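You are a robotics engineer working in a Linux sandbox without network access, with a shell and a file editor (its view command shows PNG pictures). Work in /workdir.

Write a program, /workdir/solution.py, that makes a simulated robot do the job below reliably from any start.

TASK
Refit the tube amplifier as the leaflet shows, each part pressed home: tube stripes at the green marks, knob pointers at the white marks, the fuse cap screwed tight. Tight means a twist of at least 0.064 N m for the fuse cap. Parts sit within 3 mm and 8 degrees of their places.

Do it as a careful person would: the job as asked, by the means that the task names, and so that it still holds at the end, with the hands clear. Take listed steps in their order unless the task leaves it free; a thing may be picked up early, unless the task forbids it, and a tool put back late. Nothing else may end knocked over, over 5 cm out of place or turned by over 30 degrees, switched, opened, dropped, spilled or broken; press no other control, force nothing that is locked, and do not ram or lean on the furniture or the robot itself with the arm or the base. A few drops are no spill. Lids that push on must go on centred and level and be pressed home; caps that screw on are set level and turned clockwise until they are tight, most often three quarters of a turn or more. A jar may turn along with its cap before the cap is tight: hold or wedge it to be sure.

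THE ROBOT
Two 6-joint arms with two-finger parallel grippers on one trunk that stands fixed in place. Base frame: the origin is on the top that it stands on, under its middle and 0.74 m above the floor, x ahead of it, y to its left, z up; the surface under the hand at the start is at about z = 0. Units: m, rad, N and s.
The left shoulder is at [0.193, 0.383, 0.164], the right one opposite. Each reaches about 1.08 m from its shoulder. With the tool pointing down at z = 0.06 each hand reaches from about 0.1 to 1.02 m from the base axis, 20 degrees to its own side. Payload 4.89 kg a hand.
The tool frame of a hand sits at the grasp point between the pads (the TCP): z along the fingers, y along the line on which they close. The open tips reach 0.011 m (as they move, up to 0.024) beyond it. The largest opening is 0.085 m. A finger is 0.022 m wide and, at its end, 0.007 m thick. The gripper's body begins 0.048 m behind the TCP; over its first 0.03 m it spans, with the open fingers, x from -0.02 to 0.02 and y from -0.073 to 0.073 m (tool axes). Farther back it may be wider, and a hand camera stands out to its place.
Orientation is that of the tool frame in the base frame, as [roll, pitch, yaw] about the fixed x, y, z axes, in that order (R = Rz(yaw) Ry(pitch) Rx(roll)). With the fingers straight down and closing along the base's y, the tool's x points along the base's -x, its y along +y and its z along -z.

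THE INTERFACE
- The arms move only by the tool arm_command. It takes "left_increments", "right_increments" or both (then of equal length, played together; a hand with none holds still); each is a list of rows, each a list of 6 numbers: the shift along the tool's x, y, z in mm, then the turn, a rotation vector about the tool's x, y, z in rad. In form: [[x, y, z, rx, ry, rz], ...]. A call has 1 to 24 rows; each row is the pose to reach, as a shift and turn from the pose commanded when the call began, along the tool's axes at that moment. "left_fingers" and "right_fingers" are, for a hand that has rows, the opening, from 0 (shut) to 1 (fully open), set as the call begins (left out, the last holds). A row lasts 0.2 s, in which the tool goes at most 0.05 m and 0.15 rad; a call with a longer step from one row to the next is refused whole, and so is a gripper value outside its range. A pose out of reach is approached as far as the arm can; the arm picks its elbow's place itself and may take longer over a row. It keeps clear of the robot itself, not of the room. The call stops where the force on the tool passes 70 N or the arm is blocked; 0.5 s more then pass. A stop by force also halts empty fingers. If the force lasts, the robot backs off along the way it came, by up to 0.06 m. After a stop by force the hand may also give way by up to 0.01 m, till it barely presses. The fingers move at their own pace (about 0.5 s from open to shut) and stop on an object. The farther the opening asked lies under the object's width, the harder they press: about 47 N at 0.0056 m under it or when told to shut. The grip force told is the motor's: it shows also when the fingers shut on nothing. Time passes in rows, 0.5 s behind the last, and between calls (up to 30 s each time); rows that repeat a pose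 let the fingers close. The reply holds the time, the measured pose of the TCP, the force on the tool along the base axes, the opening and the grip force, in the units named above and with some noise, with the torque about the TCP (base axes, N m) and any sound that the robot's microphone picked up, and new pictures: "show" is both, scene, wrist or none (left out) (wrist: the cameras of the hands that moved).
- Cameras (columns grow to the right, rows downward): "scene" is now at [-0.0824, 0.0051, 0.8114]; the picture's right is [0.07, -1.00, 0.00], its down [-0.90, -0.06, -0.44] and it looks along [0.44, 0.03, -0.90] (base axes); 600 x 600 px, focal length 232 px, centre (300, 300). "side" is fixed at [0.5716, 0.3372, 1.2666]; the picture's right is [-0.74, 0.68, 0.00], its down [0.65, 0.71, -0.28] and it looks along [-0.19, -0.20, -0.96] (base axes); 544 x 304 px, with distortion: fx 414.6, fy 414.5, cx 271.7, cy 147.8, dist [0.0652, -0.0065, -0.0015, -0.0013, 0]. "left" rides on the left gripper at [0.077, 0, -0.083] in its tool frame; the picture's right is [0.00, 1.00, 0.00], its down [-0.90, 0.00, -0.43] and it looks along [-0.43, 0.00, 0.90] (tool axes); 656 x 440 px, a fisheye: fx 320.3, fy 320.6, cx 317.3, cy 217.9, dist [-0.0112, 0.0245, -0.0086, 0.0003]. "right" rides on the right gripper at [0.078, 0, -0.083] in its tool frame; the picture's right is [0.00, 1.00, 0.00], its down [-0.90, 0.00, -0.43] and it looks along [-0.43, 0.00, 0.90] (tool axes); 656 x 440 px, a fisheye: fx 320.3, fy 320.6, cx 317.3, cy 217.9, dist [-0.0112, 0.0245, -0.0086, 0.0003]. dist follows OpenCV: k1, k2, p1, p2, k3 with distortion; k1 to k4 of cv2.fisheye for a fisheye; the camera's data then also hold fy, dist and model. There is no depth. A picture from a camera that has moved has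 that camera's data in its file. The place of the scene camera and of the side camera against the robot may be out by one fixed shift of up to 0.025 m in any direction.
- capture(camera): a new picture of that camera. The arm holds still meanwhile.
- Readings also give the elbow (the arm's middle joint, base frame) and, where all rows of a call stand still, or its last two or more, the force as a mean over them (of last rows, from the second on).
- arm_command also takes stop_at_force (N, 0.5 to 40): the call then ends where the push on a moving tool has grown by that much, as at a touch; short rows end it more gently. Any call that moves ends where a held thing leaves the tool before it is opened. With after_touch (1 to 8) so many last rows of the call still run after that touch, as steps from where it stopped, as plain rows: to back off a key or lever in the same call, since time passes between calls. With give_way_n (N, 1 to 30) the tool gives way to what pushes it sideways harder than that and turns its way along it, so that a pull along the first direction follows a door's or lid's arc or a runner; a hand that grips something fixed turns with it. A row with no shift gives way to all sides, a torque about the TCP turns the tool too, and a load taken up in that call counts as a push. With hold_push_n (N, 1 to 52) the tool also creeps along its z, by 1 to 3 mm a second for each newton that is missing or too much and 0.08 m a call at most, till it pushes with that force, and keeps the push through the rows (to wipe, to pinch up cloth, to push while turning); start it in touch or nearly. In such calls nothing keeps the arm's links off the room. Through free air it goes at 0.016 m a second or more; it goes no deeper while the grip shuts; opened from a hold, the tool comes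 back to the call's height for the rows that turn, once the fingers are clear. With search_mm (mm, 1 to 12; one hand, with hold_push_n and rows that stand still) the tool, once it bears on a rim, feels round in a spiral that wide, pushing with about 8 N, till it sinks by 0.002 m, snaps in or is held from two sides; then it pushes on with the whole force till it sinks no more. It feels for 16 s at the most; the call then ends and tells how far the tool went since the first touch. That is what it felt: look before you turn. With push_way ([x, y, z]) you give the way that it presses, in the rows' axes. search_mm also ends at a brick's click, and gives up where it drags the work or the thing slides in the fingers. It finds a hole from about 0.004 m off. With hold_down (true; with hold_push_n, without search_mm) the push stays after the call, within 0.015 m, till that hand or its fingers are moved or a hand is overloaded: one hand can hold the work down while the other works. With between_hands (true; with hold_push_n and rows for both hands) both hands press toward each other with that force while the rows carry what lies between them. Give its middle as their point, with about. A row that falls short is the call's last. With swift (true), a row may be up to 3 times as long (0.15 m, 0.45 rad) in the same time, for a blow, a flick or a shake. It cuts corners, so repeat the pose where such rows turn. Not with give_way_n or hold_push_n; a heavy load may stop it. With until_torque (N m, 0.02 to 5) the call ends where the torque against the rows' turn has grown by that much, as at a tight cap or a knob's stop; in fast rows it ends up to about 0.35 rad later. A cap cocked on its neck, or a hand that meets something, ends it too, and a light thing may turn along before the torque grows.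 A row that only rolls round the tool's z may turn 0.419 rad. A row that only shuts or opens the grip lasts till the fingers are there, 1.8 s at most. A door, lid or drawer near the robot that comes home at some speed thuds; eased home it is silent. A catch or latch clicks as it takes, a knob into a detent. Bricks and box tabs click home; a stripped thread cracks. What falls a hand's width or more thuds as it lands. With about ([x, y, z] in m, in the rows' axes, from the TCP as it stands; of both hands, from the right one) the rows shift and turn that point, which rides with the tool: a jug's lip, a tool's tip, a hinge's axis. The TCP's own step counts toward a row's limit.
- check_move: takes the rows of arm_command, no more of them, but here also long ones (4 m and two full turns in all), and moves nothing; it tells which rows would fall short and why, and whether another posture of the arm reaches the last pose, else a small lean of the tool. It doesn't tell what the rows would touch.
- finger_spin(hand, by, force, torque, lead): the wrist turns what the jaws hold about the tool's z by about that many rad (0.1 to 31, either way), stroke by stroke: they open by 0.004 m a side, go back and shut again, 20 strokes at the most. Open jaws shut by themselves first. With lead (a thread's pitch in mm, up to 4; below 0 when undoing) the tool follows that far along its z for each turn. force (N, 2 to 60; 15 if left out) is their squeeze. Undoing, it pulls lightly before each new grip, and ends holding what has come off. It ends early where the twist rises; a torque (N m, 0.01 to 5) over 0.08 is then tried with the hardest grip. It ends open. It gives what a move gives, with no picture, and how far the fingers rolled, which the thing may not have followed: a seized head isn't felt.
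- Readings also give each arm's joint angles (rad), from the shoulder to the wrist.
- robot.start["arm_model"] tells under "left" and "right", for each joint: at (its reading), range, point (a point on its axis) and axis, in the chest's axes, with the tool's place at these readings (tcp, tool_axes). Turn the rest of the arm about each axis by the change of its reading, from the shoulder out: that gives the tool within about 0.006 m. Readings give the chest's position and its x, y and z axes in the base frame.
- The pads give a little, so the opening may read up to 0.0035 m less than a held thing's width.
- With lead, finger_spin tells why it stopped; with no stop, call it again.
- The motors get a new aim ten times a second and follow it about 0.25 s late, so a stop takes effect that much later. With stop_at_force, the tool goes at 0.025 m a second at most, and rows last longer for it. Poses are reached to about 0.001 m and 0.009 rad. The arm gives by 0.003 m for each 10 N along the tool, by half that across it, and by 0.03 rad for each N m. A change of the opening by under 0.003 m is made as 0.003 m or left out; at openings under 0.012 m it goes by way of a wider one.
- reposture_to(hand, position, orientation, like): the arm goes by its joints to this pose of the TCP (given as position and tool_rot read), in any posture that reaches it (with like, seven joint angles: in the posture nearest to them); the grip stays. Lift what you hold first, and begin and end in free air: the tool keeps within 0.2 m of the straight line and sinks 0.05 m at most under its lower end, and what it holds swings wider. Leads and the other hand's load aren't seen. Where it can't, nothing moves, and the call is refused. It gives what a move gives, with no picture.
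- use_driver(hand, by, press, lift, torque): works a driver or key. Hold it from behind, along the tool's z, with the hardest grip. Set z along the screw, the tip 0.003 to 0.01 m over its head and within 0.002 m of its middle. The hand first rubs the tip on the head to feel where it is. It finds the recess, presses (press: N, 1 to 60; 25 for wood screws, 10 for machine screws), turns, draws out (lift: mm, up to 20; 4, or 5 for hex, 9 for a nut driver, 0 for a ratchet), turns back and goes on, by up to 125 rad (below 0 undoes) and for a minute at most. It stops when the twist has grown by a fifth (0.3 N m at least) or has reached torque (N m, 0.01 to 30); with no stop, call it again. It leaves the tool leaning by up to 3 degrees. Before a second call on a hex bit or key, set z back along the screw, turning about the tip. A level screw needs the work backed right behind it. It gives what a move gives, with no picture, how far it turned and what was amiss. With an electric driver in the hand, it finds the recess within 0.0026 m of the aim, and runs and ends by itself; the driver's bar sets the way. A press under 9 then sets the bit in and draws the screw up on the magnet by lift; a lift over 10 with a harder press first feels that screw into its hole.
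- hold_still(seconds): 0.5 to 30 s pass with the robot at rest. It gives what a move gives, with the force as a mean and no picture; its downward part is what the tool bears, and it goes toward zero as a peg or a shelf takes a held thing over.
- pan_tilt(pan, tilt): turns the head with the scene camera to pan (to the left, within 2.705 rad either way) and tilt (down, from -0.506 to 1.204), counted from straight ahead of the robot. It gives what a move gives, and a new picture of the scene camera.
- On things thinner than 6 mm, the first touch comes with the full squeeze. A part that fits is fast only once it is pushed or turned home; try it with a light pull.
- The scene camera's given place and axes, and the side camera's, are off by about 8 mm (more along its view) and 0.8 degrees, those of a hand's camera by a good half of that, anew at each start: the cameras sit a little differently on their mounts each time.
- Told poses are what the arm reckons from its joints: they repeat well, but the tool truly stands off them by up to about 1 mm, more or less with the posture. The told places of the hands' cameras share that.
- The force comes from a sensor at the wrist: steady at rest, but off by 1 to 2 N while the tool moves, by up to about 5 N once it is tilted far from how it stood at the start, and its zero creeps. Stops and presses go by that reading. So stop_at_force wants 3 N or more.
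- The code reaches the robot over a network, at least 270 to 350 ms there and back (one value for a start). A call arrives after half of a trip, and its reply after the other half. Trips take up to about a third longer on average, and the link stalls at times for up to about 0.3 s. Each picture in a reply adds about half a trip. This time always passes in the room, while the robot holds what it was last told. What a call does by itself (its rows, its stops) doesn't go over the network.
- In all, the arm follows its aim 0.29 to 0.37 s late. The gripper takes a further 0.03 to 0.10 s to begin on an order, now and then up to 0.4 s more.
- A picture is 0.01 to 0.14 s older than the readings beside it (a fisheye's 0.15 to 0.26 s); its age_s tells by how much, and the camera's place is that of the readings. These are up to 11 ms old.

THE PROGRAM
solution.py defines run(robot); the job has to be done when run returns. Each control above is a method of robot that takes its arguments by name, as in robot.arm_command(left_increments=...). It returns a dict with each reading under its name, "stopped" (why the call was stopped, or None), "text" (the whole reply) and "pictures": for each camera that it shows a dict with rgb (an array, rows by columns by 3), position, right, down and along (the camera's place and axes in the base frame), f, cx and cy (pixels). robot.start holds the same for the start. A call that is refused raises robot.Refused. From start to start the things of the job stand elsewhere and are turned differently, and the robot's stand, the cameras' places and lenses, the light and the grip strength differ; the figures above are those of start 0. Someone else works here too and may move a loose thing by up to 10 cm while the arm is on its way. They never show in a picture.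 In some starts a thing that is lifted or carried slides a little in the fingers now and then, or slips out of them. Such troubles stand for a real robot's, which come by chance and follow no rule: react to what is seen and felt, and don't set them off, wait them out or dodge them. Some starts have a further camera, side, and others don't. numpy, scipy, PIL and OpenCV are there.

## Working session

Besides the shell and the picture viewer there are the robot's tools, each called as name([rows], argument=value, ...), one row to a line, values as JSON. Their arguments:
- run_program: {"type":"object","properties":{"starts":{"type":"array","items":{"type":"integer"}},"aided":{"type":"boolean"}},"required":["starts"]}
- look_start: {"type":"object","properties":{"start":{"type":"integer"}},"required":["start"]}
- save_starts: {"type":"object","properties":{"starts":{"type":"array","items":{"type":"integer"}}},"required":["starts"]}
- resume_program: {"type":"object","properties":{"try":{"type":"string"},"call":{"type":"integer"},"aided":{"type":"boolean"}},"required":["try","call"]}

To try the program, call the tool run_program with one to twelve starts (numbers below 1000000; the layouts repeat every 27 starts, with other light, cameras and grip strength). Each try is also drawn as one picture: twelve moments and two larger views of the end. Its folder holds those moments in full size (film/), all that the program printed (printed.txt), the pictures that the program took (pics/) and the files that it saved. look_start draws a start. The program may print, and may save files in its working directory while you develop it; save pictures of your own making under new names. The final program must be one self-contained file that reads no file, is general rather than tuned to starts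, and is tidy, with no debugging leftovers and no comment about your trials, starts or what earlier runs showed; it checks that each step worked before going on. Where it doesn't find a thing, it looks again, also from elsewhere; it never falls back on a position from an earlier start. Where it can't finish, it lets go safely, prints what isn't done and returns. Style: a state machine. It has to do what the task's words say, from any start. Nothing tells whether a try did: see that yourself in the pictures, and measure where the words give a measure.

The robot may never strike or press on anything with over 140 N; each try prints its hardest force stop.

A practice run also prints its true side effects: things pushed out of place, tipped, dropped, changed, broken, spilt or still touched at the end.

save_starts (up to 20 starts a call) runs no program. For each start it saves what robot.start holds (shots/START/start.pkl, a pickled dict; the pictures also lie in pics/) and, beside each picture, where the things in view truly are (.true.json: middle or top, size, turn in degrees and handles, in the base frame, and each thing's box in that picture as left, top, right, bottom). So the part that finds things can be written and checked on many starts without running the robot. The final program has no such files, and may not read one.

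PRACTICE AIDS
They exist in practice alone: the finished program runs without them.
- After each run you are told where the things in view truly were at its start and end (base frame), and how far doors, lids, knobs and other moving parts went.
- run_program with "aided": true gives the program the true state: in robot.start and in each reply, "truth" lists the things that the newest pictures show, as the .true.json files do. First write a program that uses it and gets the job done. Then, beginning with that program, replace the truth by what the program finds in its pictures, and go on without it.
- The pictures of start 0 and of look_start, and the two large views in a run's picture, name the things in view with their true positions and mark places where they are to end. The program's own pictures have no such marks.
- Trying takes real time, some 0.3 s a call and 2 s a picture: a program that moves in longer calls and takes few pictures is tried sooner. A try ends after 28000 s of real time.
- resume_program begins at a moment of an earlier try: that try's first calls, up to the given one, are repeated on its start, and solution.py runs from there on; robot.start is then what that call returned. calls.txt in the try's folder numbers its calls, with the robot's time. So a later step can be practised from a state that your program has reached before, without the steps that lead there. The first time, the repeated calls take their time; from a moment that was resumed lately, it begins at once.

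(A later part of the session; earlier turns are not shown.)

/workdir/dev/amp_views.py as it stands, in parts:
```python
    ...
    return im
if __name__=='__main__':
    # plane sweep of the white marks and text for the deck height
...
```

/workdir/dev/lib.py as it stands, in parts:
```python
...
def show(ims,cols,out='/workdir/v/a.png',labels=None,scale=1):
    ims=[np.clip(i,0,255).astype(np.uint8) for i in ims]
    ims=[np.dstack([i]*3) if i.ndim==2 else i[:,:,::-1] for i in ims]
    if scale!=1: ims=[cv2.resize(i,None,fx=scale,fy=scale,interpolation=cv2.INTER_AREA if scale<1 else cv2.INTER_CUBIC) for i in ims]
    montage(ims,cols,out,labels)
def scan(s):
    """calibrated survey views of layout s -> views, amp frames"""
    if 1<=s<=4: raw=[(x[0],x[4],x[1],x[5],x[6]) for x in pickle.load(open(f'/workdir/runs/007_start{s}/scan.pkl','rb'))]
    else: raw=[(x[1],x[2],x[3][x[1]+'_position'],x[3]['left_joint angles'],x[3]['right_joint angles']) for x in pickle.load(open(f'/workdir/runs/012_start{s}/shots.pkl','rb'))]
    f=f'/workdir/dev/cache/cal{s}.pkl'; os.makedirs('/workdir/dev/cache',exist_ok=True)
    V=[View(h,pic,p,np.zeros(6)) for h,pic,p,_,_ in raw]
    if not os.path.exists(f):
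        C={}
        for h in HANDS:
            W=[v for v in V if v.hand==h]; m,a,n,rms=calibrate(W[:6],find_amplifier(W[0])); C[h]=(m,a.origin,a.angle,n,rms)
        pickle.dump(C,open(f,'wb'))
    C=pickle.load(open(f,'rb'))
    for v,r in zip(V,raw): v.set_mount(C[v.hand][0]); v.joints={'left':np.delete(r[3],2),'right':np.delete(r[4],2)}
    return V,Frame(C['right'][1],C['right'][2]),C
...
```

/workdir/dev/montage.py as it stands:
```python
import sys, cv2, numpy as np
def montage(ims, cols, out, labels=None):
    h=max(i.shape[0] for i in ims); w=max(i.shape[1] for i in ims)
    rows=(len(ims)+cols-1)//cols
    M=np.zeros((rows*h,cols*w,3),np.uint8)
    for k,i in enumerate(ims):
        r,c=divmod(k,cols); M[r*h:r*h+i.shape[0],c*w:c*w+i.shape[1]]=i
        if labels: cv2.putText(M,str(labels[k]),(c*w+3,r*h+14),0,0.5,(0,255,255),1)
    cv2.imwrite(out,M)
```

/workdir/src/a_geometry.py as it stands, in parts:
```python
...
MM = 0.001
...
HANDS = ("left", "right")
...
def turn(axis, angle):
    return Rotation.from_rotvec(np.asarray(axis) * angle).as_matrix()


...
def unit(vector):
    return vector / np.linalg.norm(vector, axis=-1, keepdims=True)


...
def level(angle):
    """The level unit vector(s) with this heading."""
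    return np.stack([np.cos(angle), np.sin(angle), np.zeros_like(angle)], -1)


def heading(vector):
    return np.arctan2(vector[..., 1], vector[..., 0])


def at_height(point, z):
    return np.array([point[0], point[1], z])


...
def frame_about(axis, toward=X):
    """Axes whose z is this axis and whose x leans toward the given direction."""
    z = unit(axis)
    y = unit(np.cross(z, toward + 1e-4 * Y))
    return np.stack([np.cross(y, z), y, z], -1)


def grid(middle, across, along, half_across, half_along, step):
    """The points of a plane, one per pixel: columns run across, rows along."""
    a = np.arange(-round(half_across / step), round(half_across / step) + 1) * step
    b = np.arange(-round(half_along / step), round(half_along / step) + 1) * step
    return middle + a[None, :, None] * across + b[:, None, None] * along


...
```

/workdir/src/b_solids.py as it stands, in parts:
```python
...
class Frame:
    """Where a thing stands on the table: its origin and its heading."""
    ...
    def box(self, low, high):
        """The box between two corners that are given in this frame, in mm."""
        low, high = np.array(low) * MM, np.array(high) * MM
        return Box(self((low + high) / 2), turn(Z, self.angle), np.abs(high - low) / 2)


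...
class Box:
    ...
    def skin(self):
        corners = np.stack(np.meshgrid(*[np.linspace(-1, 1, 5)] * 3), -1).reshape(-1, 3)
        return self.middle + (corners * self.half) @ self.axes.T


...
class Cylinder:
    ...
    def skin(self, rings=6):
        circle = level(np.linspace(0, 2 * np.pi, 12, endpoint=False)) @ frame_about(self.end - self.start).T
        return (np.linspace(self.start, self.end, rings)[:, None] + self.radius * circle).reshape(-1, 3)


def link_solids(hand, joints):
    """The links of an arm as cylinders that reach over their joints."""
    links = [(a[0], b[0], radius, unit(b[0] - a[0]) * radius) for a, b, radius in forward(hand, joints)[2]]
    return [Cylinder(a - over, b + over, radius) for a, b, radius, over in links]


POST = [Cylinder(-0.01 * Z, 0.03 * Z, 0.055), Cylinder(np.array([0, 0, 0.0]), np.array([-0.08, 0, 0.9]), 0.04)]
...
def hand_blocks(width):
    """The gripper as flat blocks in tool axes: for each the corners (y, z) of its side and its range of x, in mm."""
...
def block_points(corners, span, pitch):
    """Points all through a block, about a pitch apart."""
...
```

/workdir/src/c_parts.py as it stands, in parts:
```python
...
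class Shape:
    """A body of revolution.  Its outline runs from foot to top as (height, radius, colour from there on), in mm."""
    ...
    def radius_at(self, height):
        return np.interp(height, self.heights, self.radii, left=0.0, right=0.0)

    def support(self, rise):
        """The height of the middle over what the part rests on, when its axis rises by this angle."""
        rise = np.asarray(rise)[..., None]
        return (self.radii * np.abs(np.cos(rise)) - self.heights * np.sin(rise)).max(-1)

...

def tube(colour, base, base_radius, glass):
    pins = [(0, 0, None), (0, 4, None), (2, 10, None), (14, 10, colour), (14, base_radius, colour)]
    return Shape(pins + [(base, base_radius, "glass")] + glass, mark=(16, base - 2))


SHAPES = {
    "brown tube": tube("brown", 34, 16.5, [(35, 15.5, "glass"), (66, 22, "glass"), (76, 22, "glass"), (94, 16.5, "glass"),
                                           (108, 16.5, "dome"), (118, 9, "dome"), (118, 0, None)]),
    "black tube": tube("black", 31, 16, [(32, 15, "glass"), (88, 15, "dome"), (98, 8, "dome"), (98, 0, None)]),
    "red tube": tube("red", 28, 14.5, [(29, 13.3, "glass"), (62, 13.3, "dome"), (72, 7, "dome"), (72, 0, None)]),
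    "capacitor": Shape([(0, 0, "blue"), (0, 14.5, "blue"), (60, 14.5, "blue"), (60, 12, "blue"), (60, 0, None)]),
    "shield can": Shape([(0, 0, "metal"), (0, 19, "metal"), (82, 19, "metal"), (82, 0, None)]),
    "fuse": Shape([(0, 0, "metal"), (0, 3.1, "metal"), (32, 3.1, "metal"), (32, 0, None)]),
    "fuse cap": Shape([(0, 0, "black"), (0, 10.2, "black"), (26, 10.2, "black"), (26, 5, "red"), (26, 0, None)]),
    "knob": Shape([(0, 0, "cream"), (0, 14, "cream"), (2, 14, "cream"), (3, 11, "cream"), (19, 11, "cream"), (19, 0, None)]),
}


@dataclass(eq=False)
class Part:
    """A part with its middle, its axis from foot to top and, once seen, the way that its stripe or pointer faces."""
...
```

View /workdir/v/a.png

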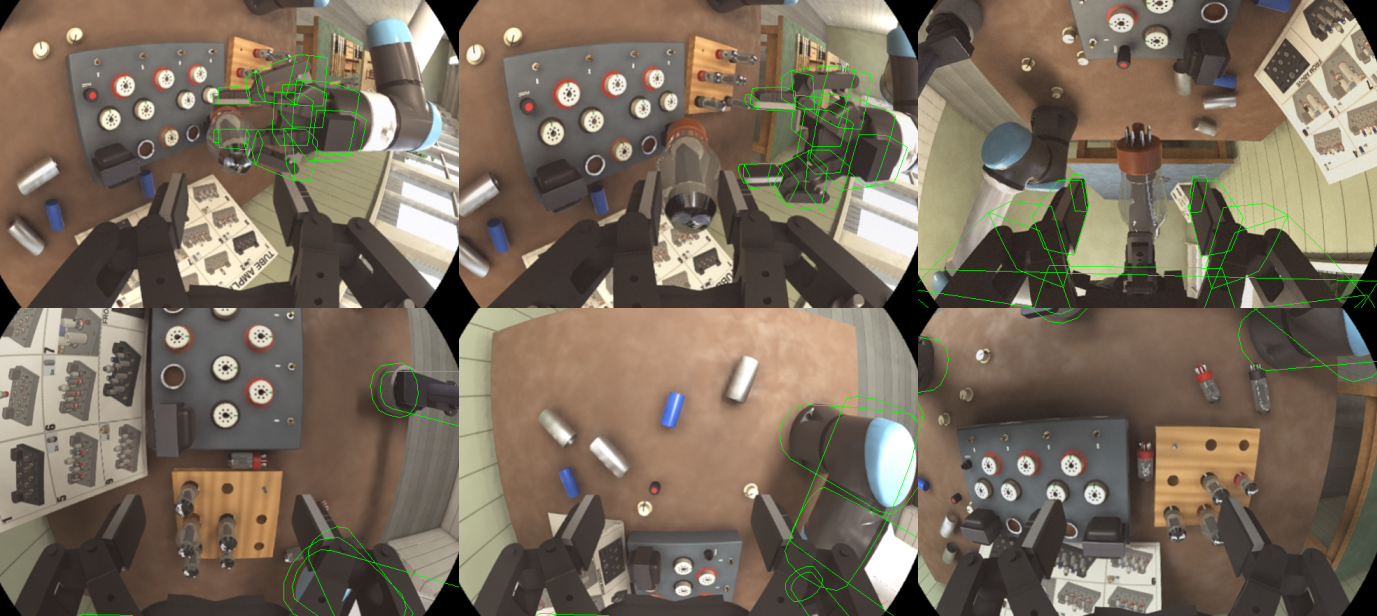

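```bash
cd /workdir; cat > src/d_camera.py <<'E'


# ---------------------------------------------------------------- hand cameras

CAMERA_PLACE = np.array([0.0775, 0.0, -0.083])
CAMERA_AXES = Rotation.from_euler("xyz", [-0.4445, 0.0, np.pi / 2]).as_matrix()

# A tint is the logarithm of red over green, blue over green and green, each less that of the bare table.
# Every colour has its usual tint and the spread around it.
COLOURS = {
    "table": ((0.0, 0.0, -0.1), (0.06, 0.06, 0.6)),
    "wood": ((0.05, -0.21, 0.5), (0.09, 0.08, 0.45)),
    "glass": ((-0.15, 0.12, 0.0), (0.07, 0.07, 0.5)),
    "dome": ((-0.17, 0.15, -0.2), (0.09, 0.1, 0.7)),
    "metal": ((-0.22, 0.18, 0.6), (0.11, 0.11, 0.55)),
    "black": ((-0.1, 0.12, -0.65), (0.12, 0.13, 0.33)),
    "brown": ((0.35, -0.2, -0.2), (0.17, 0.17, 0.5)),
    "red": ((0.85, 0.0, -0.4), (0.38, 0.3, 0.7)),
    "blue": ((-0.48, 0.72, 0.0), (0.25, 0.28, 0.7)),
    "cream": ((-0.17, 0.0, 0.7), (0.08, 0.11, 0.45)),
    "paper": ((-0.2, 0.12, 0.85), (0.08, 0.1, 0.3)),
}


@dataclass
class Camera:
    """What is known of a hand's camera: its shift and turn from the nominal seat, and how it sees the table."""
    mount: np.ndarray = field(default_factory=lambda: np.zeros(6))
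    table_tint: np.ndarray = field(default_factory=lambda: np.zeros(3, np.float32))


class View:
    """One picture of a hand's fisheye camera, with the state of the robot that took it."""

    def __init__(self, camera, picture, tcp, width, robot_solids):
        self.camera, self.width, self.robot_solids = camera, width, robot_solids
        self.rgb = np.asarray(picture["rgb"])
        self.focal = np.array([picture["f"], picture["fy"]])
        self.centre = np.array([picture["cx"], picture["cy"]])
        self.distortion = np.r_[np.asarray(picture["dist"])[::-1], 1.0]
        u, _, vt = np.linalg.svd(np.array([picture["right"], picture["down"], picture["along"]]).T)
        self.tcp, self.tool = np.asarray(tcp, float), u @ vt @ CAMERA_AXES.T
        self.likenesses = {}
        self.set_mount(camera.mount)

    def set_mount(self, mount):
        self.place = self.tcp + self.tool @ (CAMERA_PLACE + mount[:3])
        self.axes = self.tool @ Rotation.from_rotvec(mount[3:]).as_matrix() @ CAMERA_AXES

    def pixel(self, points):
        local = (points - self.place) @ self.axes
        radius = np.hypot(local[..., 0], local[..., 1]) + 1e-12
        angle = np.arctan2(radius, local[..., 2])
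        bent = angle * np.polyval(self.distortion, np.minimum(angle, 1.3) ** 2)
        return local[..., :2] * (bent / radius)[..., None] * self.focal + self.centre

    def ray(self, pixels):
        offset = (np.asarray(pixels, float) - self.centre) / self.focal
        bent = angle = np.linalg.norm(offset, axis=-1) + 1e-12
        for _ in range(5):
            angle = bent / np.polyval(self.distortion, angle ** 2)
        local = np.concatenate([offset * (np.sin(angle) / bent)[..., None], np.cos(angle)[..., None]], -1)
        return local @ self.axes.T

    def on_level(self, pixels, z):
        rays = self.ray(pixels)
        return self.place + rays * ((z - self.place[2]) / np.minimum(rays[..., 2], -1e-6))[..., None]

    @staticmethod
    def read(image, pixels):
        """The values of an image at these pixels; zero outside it."""
        flat = pixels.astype(np.float32).reshape(-1, 2)
        values = cv2.remap(image, np.resize(flat, (len(flat) // 1024 + 1, 1024, 2)), None, cv2.INTER_LINEAR)
        return values.reshape(-1, *image.shape[2:])[:len(flat)].reshape(pixels.shape[:-1] + image.shape[2:])

    def sample(self, image, points):
        return self.read(image, self.pixel(points))

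    def shows(self, points):
        return self.sample(self.open_pixels, points) > 0.99

    @cached_property
    def open_pixels(self):
        """One where the picture shows the room, zero where it shows the robot or the lens's rim."""
        mask = np.zeros(self.rgb.shape[:2], np.float32)
        cv2.circle(mask, tuple(self.centre.astype(int).tolist()), int(1.02 * self.focal[0]), 1.0, -1)
        fingers = [self.tcp + block_points(*block, 12) @ self.tool.T for block in hand_blocks(self.width)[:11]]
        for points in fingers + [solid.skin() for solid in self.robot_solids]:
            ahead = points[unit(points - self.place) @ self.axes[:, 2] > 0.2]
            if len(ahead) > 2:
                cv2.fillConvexPoly(mask, cv2.convexHull(np.round(self.pixel(ahead)).astype(np.int32)), 0.0)
        return cv2.erode(mask, np.ones((3, 3)))

    @cached_property
    def grey(self):
        return self.rgb.mean(2, dtype=np.float32)

    @property
    def raw_tint(self):
        red, green, blue = np.moveaxis(np.log(cv2.GaussianBlur(self.rgb.astype(np.float32), (0, 0), 0.6) + 4), 2, 0)
        return np.dstack([red - green, blue - green, green])

    @cached_property
    def tint(self):
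        return self.raw_tint - self.camera.table_tint

    def likeness(self, colour):
        """For each pixel, from 0 to 1, how much it looks like this colour."""
        if colour not in self.likenesses:
            usual, spread = np.array(COLOURS[colour], np.float32)
            self.likenesses[colour] = np.exp(-0.5 * (((self.tint - usual) / spread) ** 2).sum(-1))
        return self.likenesses[colour]


TABLE = Frame(np.zeros(3), 0.0).box((-20, -640, -50), (720, 640, 0))


def table_points(z, step):
    return grid(at_height(TABLE.middle, z), X, Y, TABLE.half[0], TABLE.half[1], step)


def table_tint(views):
    """The commonest brownish tint on the table top."""
    points = table_points(0.0, 0.01)
    tints = np.vstack([view.sample(view.raw_tint, points[view.shows(points)]) for view in views])
    tints = tints[(tints[:, 0] > 0.04) & (tints[:, 1] < -0.02)]
    usual = np.median(tints, 0)
    for _ in range(3):
        usual = np.median(tints[np.abs(tints - usual)[:, :2].max(1) < 0.05], 0)
    return usual
E
cat > src/f_fit.py <<'E'


# ---------------------------------------------------------------- fitting a part's shape to pictures

def outline(part, eye):
    """The edges of a part as seen from a point: places on them, the ways across them, the colours on either side."""
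    shape = part.shape
    axes = frame_about(part.axis, eye - part.middle)
    viewer = (eye - part.middle) @ axes
    corners = np.stack([shape.radii, 0 * shape.radii, shape.heights], -1)
    slopes = unit(np.diff(corners, axis=0))
    normals = np.stack([slopes[:, 2], 0 * slopes[:, 1], -slopes[:, 0]], -1)
    spun = lambda vectors, angles: vectors[..., :1] * level(angles) + vectors[..., 2:] * Z
    found = []
    for k, colour in enumerate(shape.colours):
        count = int((shape.heights[k + 1] - shape.heights[k]) / (3 * MM))
        if colour and count:
            stations = np.linspace(corners[k], corners[k + 1], 2 * count + 1)[1::2]
            cosine = (stations[:, 0] - normals[k, 2] / normals[k, 0] * (viewer[2] - stations[:, 2])) / (viewer[0] + 1e-9)
            stations, angles = stations[np.abs(cosine) < 1], np.arccos(cosine[np.abs(cosine) < 1])
            for side in (angles, -angles):
                found += [(p, n, colour, None) for p, n in zip(spun(stations, side), spun(normals[k], side))]
        if k and shape.radii[k] > 0:
            angles = np.linspace(0, 2 * np.pi, max(12, int(shape.radii[k] * 2 / MM)), endpoint=False)
            rim = spun(corners[k], angles)
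            rays = unit(viewer - rim)
            below, above = ((spun(normals[j], angles) * rays).sum(-1) > 0.03 for j in (k - 1, k))
            across = unit(np.cross(level(angles + np.pi / 2), rays))
            for p, n, angle, lower, upper in zip(rim, across, angles, below, above):
                if lower and shape.colours[k - 1] and not (upper and shape.colours[k - 1] == colour):
                    found.append((p, n * np.sign(n @ spun(slopes[k - 1], angle)), shape.colours[k - 1], colour if upper else None))
                elif upper and colour and not lower:
                    found.append((p, -n * np.sign(n @ spun(slopes[k], angle)), colour, None))
    points, ways = np.array([row[0] for row in found]), np.array([row[1] for row in found])
    towards = points[:, None] + unit(viewer - points)[:, None] * np.arange(4, 60, 4)[:, None] * MM
    seen = (np.hypot(towards[..., 0], towards[..., 1]) > shape.radius_at(towards[..., 2]) - 1.5 * MM).all(1)
    return points[seen] @ axes.T, ways[seen] @ axes.T, np.array([row[2] for row in found])[seen]


class Evidence:
    """How well one view bears out poses of a part that lie near its present one."""

    def __init__(self, view, part, in_sight):
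        points, ways, colours = outline(part, view.place)
        seen = view.shows(part.middle + points) & in_sight(part.middle + points, view.place)
        self.view, self.points, self.colours = view, points[seen], colours[seen]
        places = part.middle + self.points
        self.ways = unit(view.pixel(places + 0.1 * MM * ways[seen]) - view.pixel(places))
        self.pixel_size = np.linalg.norm(part.middle - view.place) / view.focal[0]
        self.share = seen.mean()
        self.weight = self.share * (MM / self.pixel_size) ** 2

    def scores(self, middles, turns, blur):
        """Each edge counts for its contrast, and for having the right colour inside and not outside."""
        view = self.view
        pixels = view.pixel(middles[:, None] + self.points @ turns.transpose(0, 2, 1))
        total = 0.0
        for reach in (max(1.0, 0.4 * blur / self.pixel_size), max(2.0, blur / self.pixel_size)):
            inside, outside = pixels - reach * self.ways, pixels + reach * self.ways
            contrast = np.linalg.norm((view.read(view.tint, inside) - view.read(view.tint, outside)) / (0.12, 0.12, 0.4), axis=-1)
            total = total + (contrast / (1 + contrast)).sum(1)
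            for colour in set(self.colours):
                image, chosen = view.likeness(colour), self.colours == colour
                total = total + (view.read(image, inside[:, chosen]) - 0.8 * view.read(image, outside[:, chosen])).sum(1)
        return total / (4 * len(self.points))


def always(points, eye):
    return np.ones(len(points), bool)


def fit(part, views, poses, spread, doubt, in_sight=always, rounds=8):
    """The pose that agrees best with the views, found by sampling ever more narrowly.

    poses gives middles and axes for rows of offsets from the present pose, spread is how widely to sample these
    at first, and doubt the offsets that cost a hundredth of the score."""
    random, offsets, spread = np.random.default_rng(0), np.zeros(len(spread)), np.diag(np.array(spread, float))
    for n in range(rounds):
        if n in (0, 2, 5):
            base, evidence = part, [Evidence(view, part, in_sight) for view in views if view.shows(part.middle + 0.02 * np.vstack([np.eye(3), -np.eye(3)])).any()]
            evidence = sorted((e for e in evidence if e.share > 0.2), key=lambda e: -e.weight)[:4]
            if not evidence:
                return replace(part, score=0.0)
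        trials = offsets + random.normal(size=(120, len(offsets))) @ spread.T
        middles, axes = poses(trials)
        turns = Rotation.from_rotvec(np.cross(base.axis, axes)).as_matrix()
        blur = min(np.linalg.norm(middles.std(0)), 0.7 * part.shape.radius)
        scores = np.average([e.scores(middles, turns, blur) for e in evidence], 0, [e.weight for e in evidence])
        best = np.argsort(0.01 * ((trials / doubt) ** 2).sum(1) - scores)[:16]
        offsets = trials[best].mean(0)
        spread = np.linalg.cholesky(np.cov(trials[best].T) + 0.12 * spread @ spread.T)
        middle, axis = poses(offsets[None])
        part = replace(part, middle=middle[0], axis=axis[0], score=float(scores[best].mean()))
    return part


def fit_resting(part, views, floor, reach, in_sight=always, lean=0.01, rounds=8):
    """Fit a part that lies or leans on a level floor."""
    start, rise = part.middle, np.arcsin(part.axis[2])

    def poses(offsets):
        rises = (rise + offsets[:, 3])[:, None]
        axes = level(heading(part.axis) + offsets[:, 2]) * np.cos(rises) + Z * np.sin(rises)
        return np.c_[start[:2] + offsets[:, :2], floor + part.shape.support(rises[:, 0])], axes

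    return fit(part, views, poses, (reach, reach, 25 * reach, lean), (0.03, 0.03, 1.0, 3 * lean), in_sight, rounds)


def fit_upright(part, views, reach, in_sight=always, rounds=8):
    """Fit the place of a part whose height and axis are known."""
    def poses(offsets):
        return part.middle + np.c_[offsets, np.zeros(len(offsets))], np.tile(part.axis, (len(offsets), 1))

    return fit(part, views, poses, (reach, reach), (3 * reach, 3 * reach), in_sight, rounds)
E
cd dev; python3 - <<'E'
s=open('lib.py').read()
s=s[:s.index('def scan(s)')]+'''def mkview(cam,hand,pic,rd):
    J={h:np.delete(rd[h+'_joint angles'],2) for h in HANDS}
    v=View(cam,pic,rd[hand+'_position'],rd.get(hand+'_grip_width',0.085),POST+link_solids('left',J['left'])+link_solids('right',J['right'])); v.hand=hand; v.rd=rd; return v
def scan(s):
    """calibrated survey views of layout s -> views, amp frame"""
    if 1<=s<=4: raw=[(x[0],x[4],{x[0]+'_position':x[1],'left_joint angles':x[5],'right_joint angles':x[6]}) for x in pickle.load(open(f'/workdir/runs/007_start{s}/scan.pkl','rb'))]
    else: raw=[(x[1],x[2],x[3]) for x in pickle.load(open(f'/workdir/runs/012_start{s}/shots.pkl','rb'))]
    C=pickle.load(open(f'/workdir/dev/cache/cal{s}.pkl','rb')); cams={h:Camera(C[h][0]) for h in HANDS}
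    V=[mkview(cams[h],h,pic,rd) for h,pic,rd in raw]
    for h in HANDS: cams[h].table_tint=table_tint([v for v in V if v.hand==h])
    return V,Frame(C['right'][1],C['right'][2]),cams
def shots(run,s):
    S=pickle.load(open(glob.glob(f'/workdir/runs/{run}*/shots.pkl')[0],'rb')); out=[]; cams=scan(s)[2]
    for t,h,pic,rd,m in S:
        cams[h].mount=m; v=mkview(cams[h],h,pic,rd); v.tag=t; out.append(v)
    return out
def crop(v,p,r=90,im=None):
    u=v.pixel(np.array(p,float)).astype(int); im=np.pad(v.rgb if im is None else im,((300,300),(300,300),(0,0))); return im[u[1]+300-r:u[1]+300+r,u[0]+300-r:u[0]+300+r]
def overlay(v,part,r=90,k=2,gain=1.3):
    u0=v.pixel(part.middle).astype(int); im=cv2.resize(np.clip(crop(v,part.middle,r)*gain,0,255).astype(np.uint8),None,fx=k,fy=k,interpolation=cv2.INTER_CUBIC)
    P,W,C=outline(part,v.place); P=P+part.middle
    for u,ok in zip(v.pixel(P),v.shows(P)):
        q=np.round((u-u0+r+0.5)*k-0.5).astype(int)
        if 0<=q.min() and q.max()<2*r*k: im[q[1]:q[1]+1+(k>2),q[0]:q[0]+1+(k>2)]=(0,255,0) if ok else (255,0,255)
    return im
'''
open('lib.py','w').write(s)
E
cat > t5.py <<'E'
from lib import *
V=shots('013',12); W=shots('011',0)
def lying(kind,c,hd):
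    s=SHAPES[kind]; r=s.resting_rise; return Part(kind,np.array([*c,s.support(r)]),level(np.radians(hd))*np.cos(r)+Z*np.sin(r))
jobs=[(lying('black tube',(0.624,0.38),285),V[0:3]),(lying('red tube',(0.477,0.501),335),V[3:6]),(lying('shield can',(0.388,-0.398),-41),V[21:24]),(lying('capacitor',(0.559,-0.401),148),V[24:27]),(lying('brown tube',(0.563,0.341),-55),W[13:15])]
ims=[]
for p,vs in jobs:
    t=time.time(); q=fit_resting(p,vs,0,0.005); print(q.kind,np.round(q.middle*1000,1),np.round(np.degrees([heading(q.axis),np.arcsin(q.axis[2])]),1),round(q.score,2),round(time.time()-t,2))
    for v in vs:
        r=fit_resting(p,[v],0,0.005); print('   ',np.round((r.middle-q.middle)*1000,1),np.round(np.degrees([heading(r.axis),np.arcsin(r.axis[2])]),1),round(r.score,2))
    ims+=[overlay(v,q,140,2) for v in vs[:2]]
show([ims[i] for i in (0,1,2,3,4,6,8,9)],4,scale=0.62)
E
python3 t5.py
```

```text
black tube [623.7 381.3  15.7] [-74.2  -1. ] 0.3 0.18
    [-0.5 -0.1  0. ] [-74.4  -1. ] 0.3
    [0.3 0.2 0.1] [-73.8  -1.1] 0.36
    [ 0.2 -1.   0. ] [-74.4  -0.9] 0.29
red tube [477.1 500.7  14.2] [-24.6  -1.7] 0.37 0.17
    [-0.5 -0.  -0. ] [-24.8  -1.9] 0.43
    [-0.2  0.5  0.1] [-23.8  -0.8] 0.42
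    [ 0.7 -0.7  0. ] [-24.3  -1.7] 0.41
shield can [ 387.6 -397.7   19. ] [-40.7  -0. ] 0.23 0.12
    [-0.2 -0.7 -0. ] [-41.3  -0. ] 0.2
    [ 0.2  0.1 -0. ] [-40.8   0. ] 0.29
    [-0.3  0.4  0. ] [-40.7   0.1] 0.23
capacitor [ 559.6 -401.    14.5] [147.8   0. ] 0.49 0.1
    [-0.2 -0.4  0. ] [147.8   0. ] 0.48
    [ 0.3  0.4 -0. ] [147.7  -0. ] 0.59
    [0. 0. 0.] [147.7  -0. ] 0.42
brown tube [561.6 341.4  21.2] [-61.6   5.9] 0.24 0.1
    [-0.  -0.4 -0. ] [-61.9   6. ] 0.28
    [ 5.6 -0.7  0.3] [-39.6   6.5] 0.33
```

View /workdir/v/a.png

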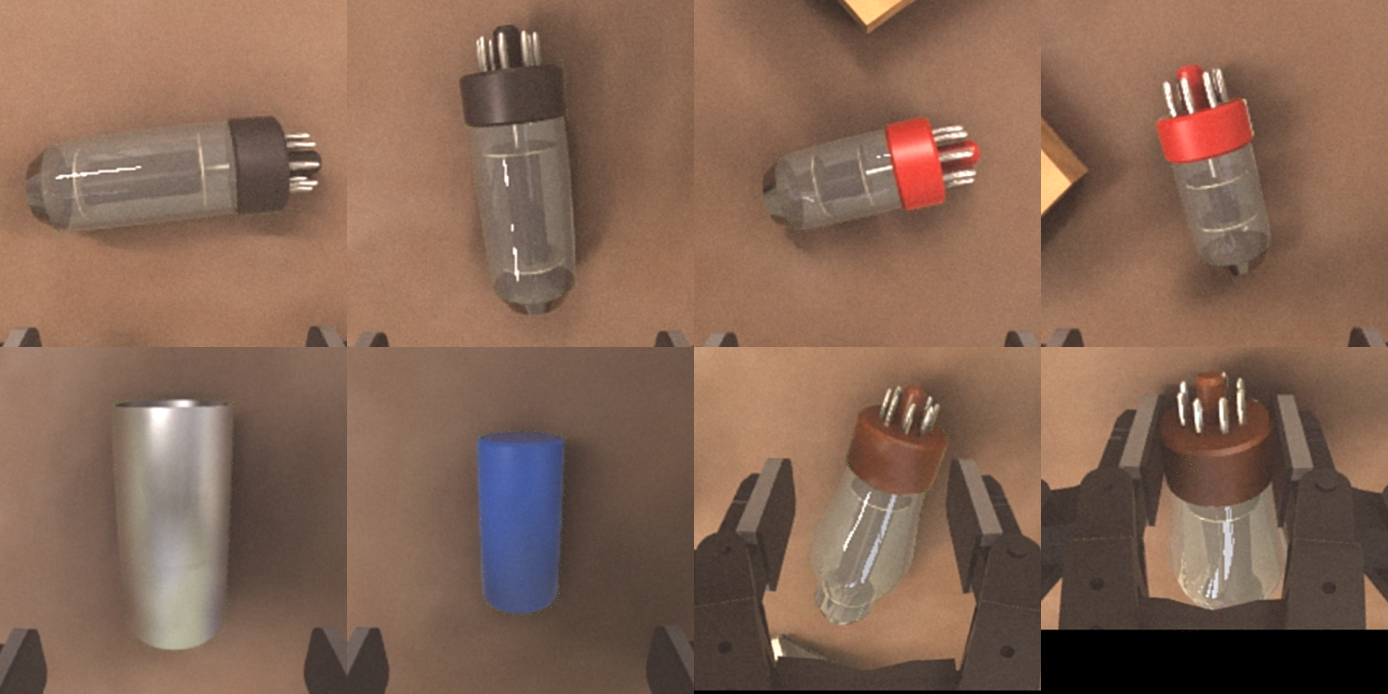

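```bash
cd /workdir/dev; cat > t6.py <<'E'
from lib import *
V=shots('013',12); W=shots('011',0); U=shots('010',0); N=shots('009',0)
def lying(kind,c,hd):
    s=SHAPES[kind]; r=s.resting_rise; return Part(kind,np.array([*c,s.support(r)]),level(np.radians(hd))*np.cos(r)+Z*np.sin(r))
def up(kind,c,z): return Part(kind,np.array([*c,z]),Z)
def free(part,views,s=0.002,t=0.03):
    A=frame_about(part.axis)
    def poses(o): return part.middle+o[:,:3],unit(part.axis+o[:,3:5]@A[:,:2].T)
    return fit(part,views,poses,(s,s,s,t,t),(0.02,0.02,0.02,0.3,0.3),rounds=12)
def held(kind,v,d,src=None):
    return Part(kind,v.tcp+v.tool[:,2]*d,-v.tool[:,2])
sets={'black tube':[(lying('black tube',(0.6237,0.3813),286),[v],'l') for v in V[0:3]]+[(up('black tube',(0.35,0.365),0.055),[v],'u') for v in V[9:12]],
'red tube':[(lying('red tube',(0.477,0.501),335),[v],'l') for v in V[3:6]]+[(up('red tube',(0.35,0.299),0.042),[v],'u') for v in V[12:15]],
'brown tube':[(lying('brown tube',(0.5616,0.3414),-62),[W[13]],'l'),(held('brown tube',W[19],0.052),[W[18],W[19]],'f')]+[(up('brown tube',(0.416,0.365),0.065),[v],'u') for v in V[6:9]],
'knob':[(up('knob',(0.199,-0.036),0.0095),[v],'u') for v in V[28:30]],
'fuse cap':[(up('fuse cap',(0.3497,-0.298),0.013),U[21:23],'u'),(held('fuse cap',W[10],0.0225),[W[10]],'f')],
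'fuse':[(up('fuse',(0.25,0.322),0.02),[W[0]],'u'),(up('fuse',(0.25,0.322),0.02),[W[1]],'u')],
'capacitor':[(lying('capacitor',(0.5596,-0.401),148),[v],'l') for v in V[24:27]],
'shield can':[(lying('shield can',(0.388,-0.398),-41),[v],'l') for v in V[21:24]]}
def refit(p,vs,m): return fit_resting(p,vs,0,0.002) if m=='l' else fit_upright(p,vs,0.002) if m=='u' else free(p,vs)
def score(S): return np.mean([Evidence(v,p,always).scores(p.middle[None],np.eye(3)[None],0)[0] for p,vs,m in S for v in vs])
if __name__=='__main__':
  ims=[]
  for kind,S in sets.items():
    sh=SHAPES[kind]; sh.radii=sh.radii.copy()
    for it in range(3):
        S=[(refit(p,vs,m),vs,m) for p,vs,m in S]
        first=3 if 'tube' in kind else 1
        for arr,ks in ((sh.radii,range(first+1 if 'tube' in kind else 1,len(sh.radii)-1)),(sh.heights,range(first+1 if 'tube' in kind else 1,len(sh.radii)-1))):
            for k in ks:
                grp=[k] if arr is sh.radii else [j for j in range(len(arr)) if abs(arr[j]-arr[k])<1e-6]
                if grp[0]!=k and arr is sh.heights and k!=first+1: continue
                x0=arr[k]; ds=np.arange(-4,5)*0.0003; sc=[]
                for d in ds:
                    arr[grp]=x0+d; sc.append(score(S) if np.all(np.diff(sh.heights)>=0) else 0)
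                arr[grp]=x0+ds[np.argmax(ndimage.gaussian_filter1d(sc,0.8))]
    print(kind,round(score(S),3),[(round((h+sh.length/2)*1000,1).item(),round(r*1000,1).item()) for h,r in zip(sh.heights,sh.radii)])
    for c in set(sh.colours)-{None}:
        X_=[]
        for p,vs,m in S:
            for v in vs:
                e=Evidence(v,p,always); k=e.colours==c; X_+=list(v.read(v.tint,v.pixel(p.middle+e.points[k])-2.5*e.ways[k]))
        if X_: print('    ',c,np.round(np.median(X_,0),2),np.round(np.subtract(*np.percentile(X_,[84,16],axis=0))/2,2))
    sets[kind]=S
  pick=[('brown tube',1,0,90),('brown tube',3,0,90),('black tube',4,0,90),('red tube',5,0,60),('knob',1,0,45),('fuse cap',1,0,60),('fuse',1,0,30),('brown tube',1,1,90)]
  show([overlay(sets[k][i][1][j],sets[k][i][0],r,360//(2*r)) for k,i,j,r in pick],4,scale=0.95)
E
sed -i 's/im\[q\[1\]:q\[1\]+1+(k>2),q\[0\]:q\[0\]+1+(k>2)\]/im[q[1]:q[1]+2,q[0]:q[0]+2]/' lib.py; python3 t6.py
```

```text
black tube 0.355 [(0.0, 0.0), (0.0, 4.0), (2.0, 10.0), (15.2, 10.0), (15.2, 14.8), (31.0, 15.1), (33.8, 15.0), (87.7, 14.7), (96.8, 5.6), (96.8, 0.0)]
     glass [-0.08  0.06 -0.03] [0.06 0.1  0.17]
     dome [-0.13  0.06 -0.19] [0.07 0.04 0.26]
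     black [-0.04  0.07 -0.49] [0.05 0.07 0.2 ]
red tube 0.454 [(0.0, 0.0), (0.0, 4.0), (2.0, 10.0), (14.3, 10.0), (14.3, 13.9), (27.7, 13.6), (30.2, 13.6), (62.9, 12.4), (69.9, 3.7), (69.9, 0.0)]
     red [ 0.6   0.02 -0.42] [0.24 0.06 0.23]
     dome [-0.15  0.06 -0.14] [0.06 0.06 0.18]
     glass [-0.09  0.07 -0.07] [0.06 0.08 0.21]
brown tube 0.351 [(0.0, 0.0), (0.0, 4.0), (2.0, 10.0), (14.6, 10.0), (14.6, 16.5), (34.6, 15.6), (35.3, 14.3), (64.8, 20.8), (76.0, 21.7), (92.8, 15.9), (107.4, 13.5), (115.3, 7.5), (115.3, 0.0)]
     glass [-0.08  0.06 -0.  ] [0.09 0.11 0.19]
     dome [-0.16  0.08 -0.13] [0.05 0.08 0.2 ]
     brown [ 0.18 -0.09 -0.24] [0.09 0.09 0.25]
knob 0.461 [(0.0, 0.0), (0.0, 11.9), (0.8, 14.6), (6.3, 13.4), (18.7, 10.1), (18.7, 0.0)]
     cream [-0.1  -0.03  0.23] [0.02 0.01 0.25]
fuse cap 0.572 [(0.0, 0.0), (0.0, 10.5), (25.7, 10.5), (25.7, 5.6), (25.7, 0.0)]
     black [-0.11  0.16 -0.5 ] [0.02 0.03 0.18]
fuse 0.311 [(0.0, 0.0), (0.0, 2.8), (32.6, 1.9), (32.6, 0.0)]
     metal [-0.06  0.03 -0.01] [0.12 0.16 0.19]
capacitor 0.553 [(0.0, 0.0), (0.0, 13.9), (59.4, 14.2), (59.4, 8.4), (59.4, 0.0)]
     blue [-0.32  0.55 -0.38] [0.06 0.09 0.08]
shield can 0.265 [(0.0, 0.0), (0.0, 19.0), (80.5, 19.0), (80.5, 0.0)]
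     metal [-0.08  0.06 -0.16] [0.06 0.04 0.18]
```

View /workdir/v/a.png

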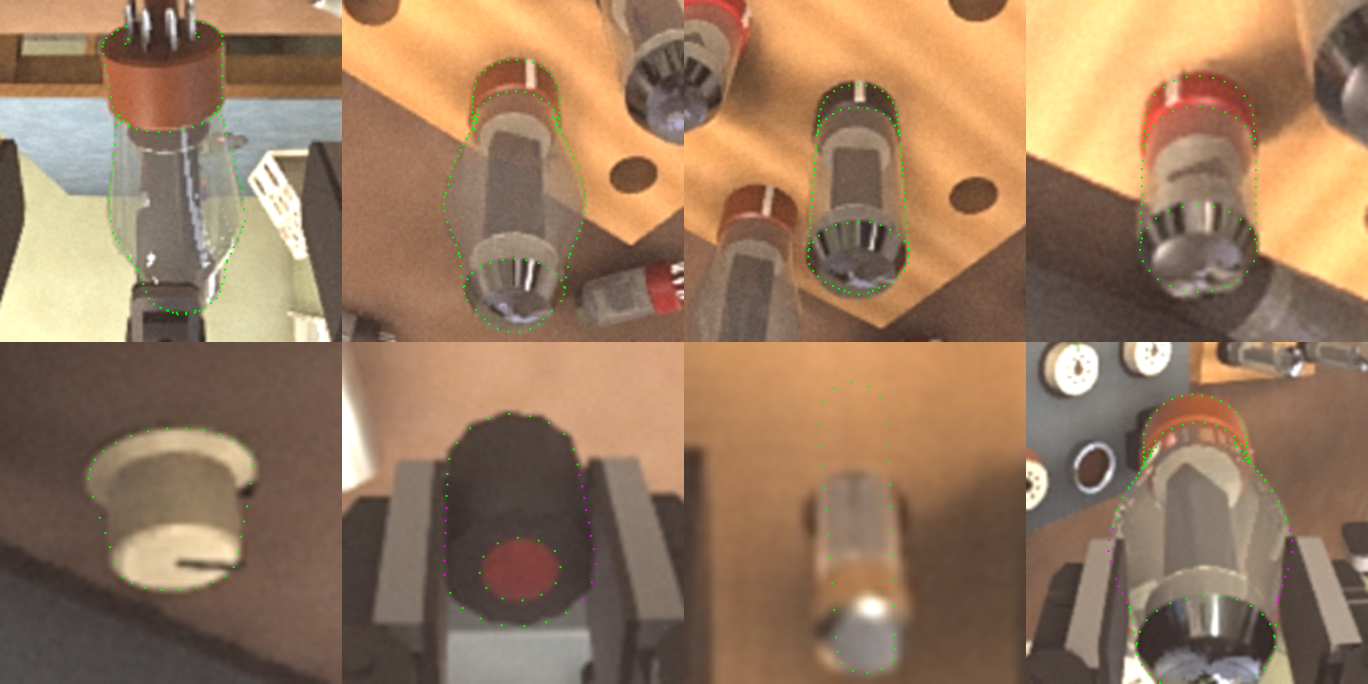

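```bash
cd /workdir; python3 - <<'E'
p='src/c_parts.py'; s=open(p).read()
a=s.index('SHAPES = {'); b=s.index('@dataclass(eq=False)')
s=s[:a]+'''SHAPES = {
    "brown tube": tube("brown", 34.5, 16.3, [(35.5, 14.8), (65, 21), (76, 21.8), (93, 16.3), (107.5, 14.5)], 118),
    "black tube": tube("black", 31, 15.6, [(32, 15), (87.5, 14.9)], 98),
    "red tube": tube("red", 27.5, 14.2, [(28.5, 13.3), (62.5, 12.9)], 72),
    "capacitor": Shape([(0, 0, "blue"), (0, 14.3, "blue"), (60, 14.3, "blue"), (60, 0, None)]),
    "shield can": Shape([(0, 0, "metal"), (0, 19, "metal"), (81.5, 19, "metal"), (81.5, 0, None)]),
    "fuse": Shape([(0, 0, "metal"), (0, 3.1, "metal"), (32, 3.1, "metal"), (32, 0, None)]),
    "fuse cap": Shape([(0, 0, "black"), (0, 10.4, "black"), (26, 10.4, "black"), (26, 5.3, "red"), (26, 0, None)]),
    "knob": Shape([(0, 0, "cream"), (0, 14.1, "cream"), (1.5, 14.1, "cream"), (3, 11, "cream"), (19, 10.6, "cream"), (19, 0, None)]),
}


'''+s[b:]
a=s.index('def tube('); b=s.index('SHAPES = {')
s=s[:a]+'''def tube(colour, base, base_radius, glass, length):
    pins = [(0, 0, None), (0, 4, None), (2, 10, None), (14, 10, colour), (14, base_radius, colour)]
    bulb = [(height, radius, "glass") for height, radius in [(base, base_radius)] + glass[:-1]]
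    return Shape(pins + bulb + [(*glass[-1], "dome"), (length - 1.5, 7.5, "dome"), (length, 0, None)], (16, base - 2))


'''+s[b:]
open(p,'w').write(s)
p='src/d_camera.py'; s=open(p).read()
a=s.index('COLOURS = {'); b=s.index('@dataclass\nclass Camera')
s=s[:a]+'''COLOURS = {
    "table": ((0.0, 0.0, -0.1), (0.04, 0.04, 0.55)),
    "wood": ((0.05, -0.2, 0.45), (0.07, 0.07, 0.45)),
    "glass": ((-0.14, 0.11, 0.0), (0.06, 0.06, 0.4)),
    "dome": ((-0.17, 0.12, -0.2), (0.08, 0.09, 0.6)),
    "metal": ((-0.19, 0.15, 0.45), (0.08, 0.08, 0.55)),
    "black": ((-0.09, 0.11, -0.65), (0.08, 0.09, 0.27)),
    "brown": ((0.27, -0.13, -0.25), (0.12, 0.12, 0.4)),
    "red": ((0.75, 0.0, -0.4), (0.25, 0.2, 0.6)),
    "blue": ((-0.42, 0.65, -0.1), (0.17, 0.17, 0.6)),
    "cream": ((-0.15, -0.01, 0.6), (0.06, 0.08, 0.4)),
    "paper": ((-0.2, 0.1, 0.85), (0.07, 0.09, 0.25)),
}


'''+s[b:]
a=s.index('    def likeness('); b=s.index('TABLE = ')
s=s[:a]+'''    def nearness(self, colour):
        usual, spread = np.array(COLOURS[colour], np.float32)
        return np.exp(-0.5 * (((self.tint - usual) / spread) ** 2).sum(-1))

    @cached_property
    def ground(self):
        """For each pixel, how near it is to the colour of the table or of the rack."""
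        return self.nearness("table") + self.nearness("wood")

    def likeness(self, colour):
        """For each pixel, from 0 to 1, how much more it looks like this colour than like the ground."""
        if colour not in self.likenesses:
            near = self.nearness(colour)
            self.likenesses[colour] = near / (self.ground + 0.08 + (0 if colour in ("table", "wood") else near))
        return self.likenesses[colour]


'''+s[b:]
open(p,'w').write(s)
E
cd dev; cat > t7.py <<'E'
from lib import *
from scipy.optimize import minimize
def sheet(x):
    f=Frame(np.array([x[0],x[1],0]),x[2]); return f,x[3],x[4],x[5]
def pts(x):
    f,w,d,h=sheet(x); t=np.linspace(0.03,0.97,25)[:,None]; c=np.array([[0,-w/2,0],[0,w/2,0],[d,w/2,h],[d,-w/2,h]]); up=unit(c[3]-c[0])
    return f(np.vstack([c[i]+t*(c[(i+1)%4]-c[i]) for i in range(4)])),np.repeat([-up,Y,up,-Y],25,0)@turn(Z,f.angle).T
ims=[]
for s,x0 in ((2,[0.475,-0.05,0,0.38,0.1,0.25]),(0,[0.575,0.03,0,0.38,0.1,0.25]),(5,[0.53,0.05,0,0.38,0.1,0.25])):
    V,amp,_=scan(s); x=np.array(x0)
    for sg in (8,4,2,1):
        I=[cv2.GaussianBlur(cv2.dilate(v.likeness('paper'),np.ones((1,1))),(0,0),sg) for v in V]
        def cost(x):
            P,N=pts(x); d=0.0012*sg
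            return -sum((v.shows(P)*(v.sample(i,P-d*N)-v.sample(i,P+d*N))).sum() for v,i in zip(V,I))
        x=minimize(cost,x,method='Nelder-Mead',options=dict(initial_simplex=np.vstack([x,x+np.eye(6)*0.003*sg]),maxfev=300)).x
    print(s,np.round(x,4),cost(x))
    for i in (8,17):
        im=V[i].rgb.copy()
        for u in V[i].pixel(pts(x)[0]): cv2.circle(im,tuple(u.astype(int).tolist()),2,(0,255,0),-1)
        ims.append(im)
show(ims,3,scale=0.65)
E
python3 t7.py
```

```text
2 [ 0.4911 -0.0297 -0.0423  0.4224  0.125   0.2238] -144.15784
0 [ 0.5992  0.0073 -0.0341  0.4225  0.1296  0.2404] -166.376
5 [ 0.5491  0.0734 -0.0395  0.3557  0.1108  0.2644] -39.86962
```

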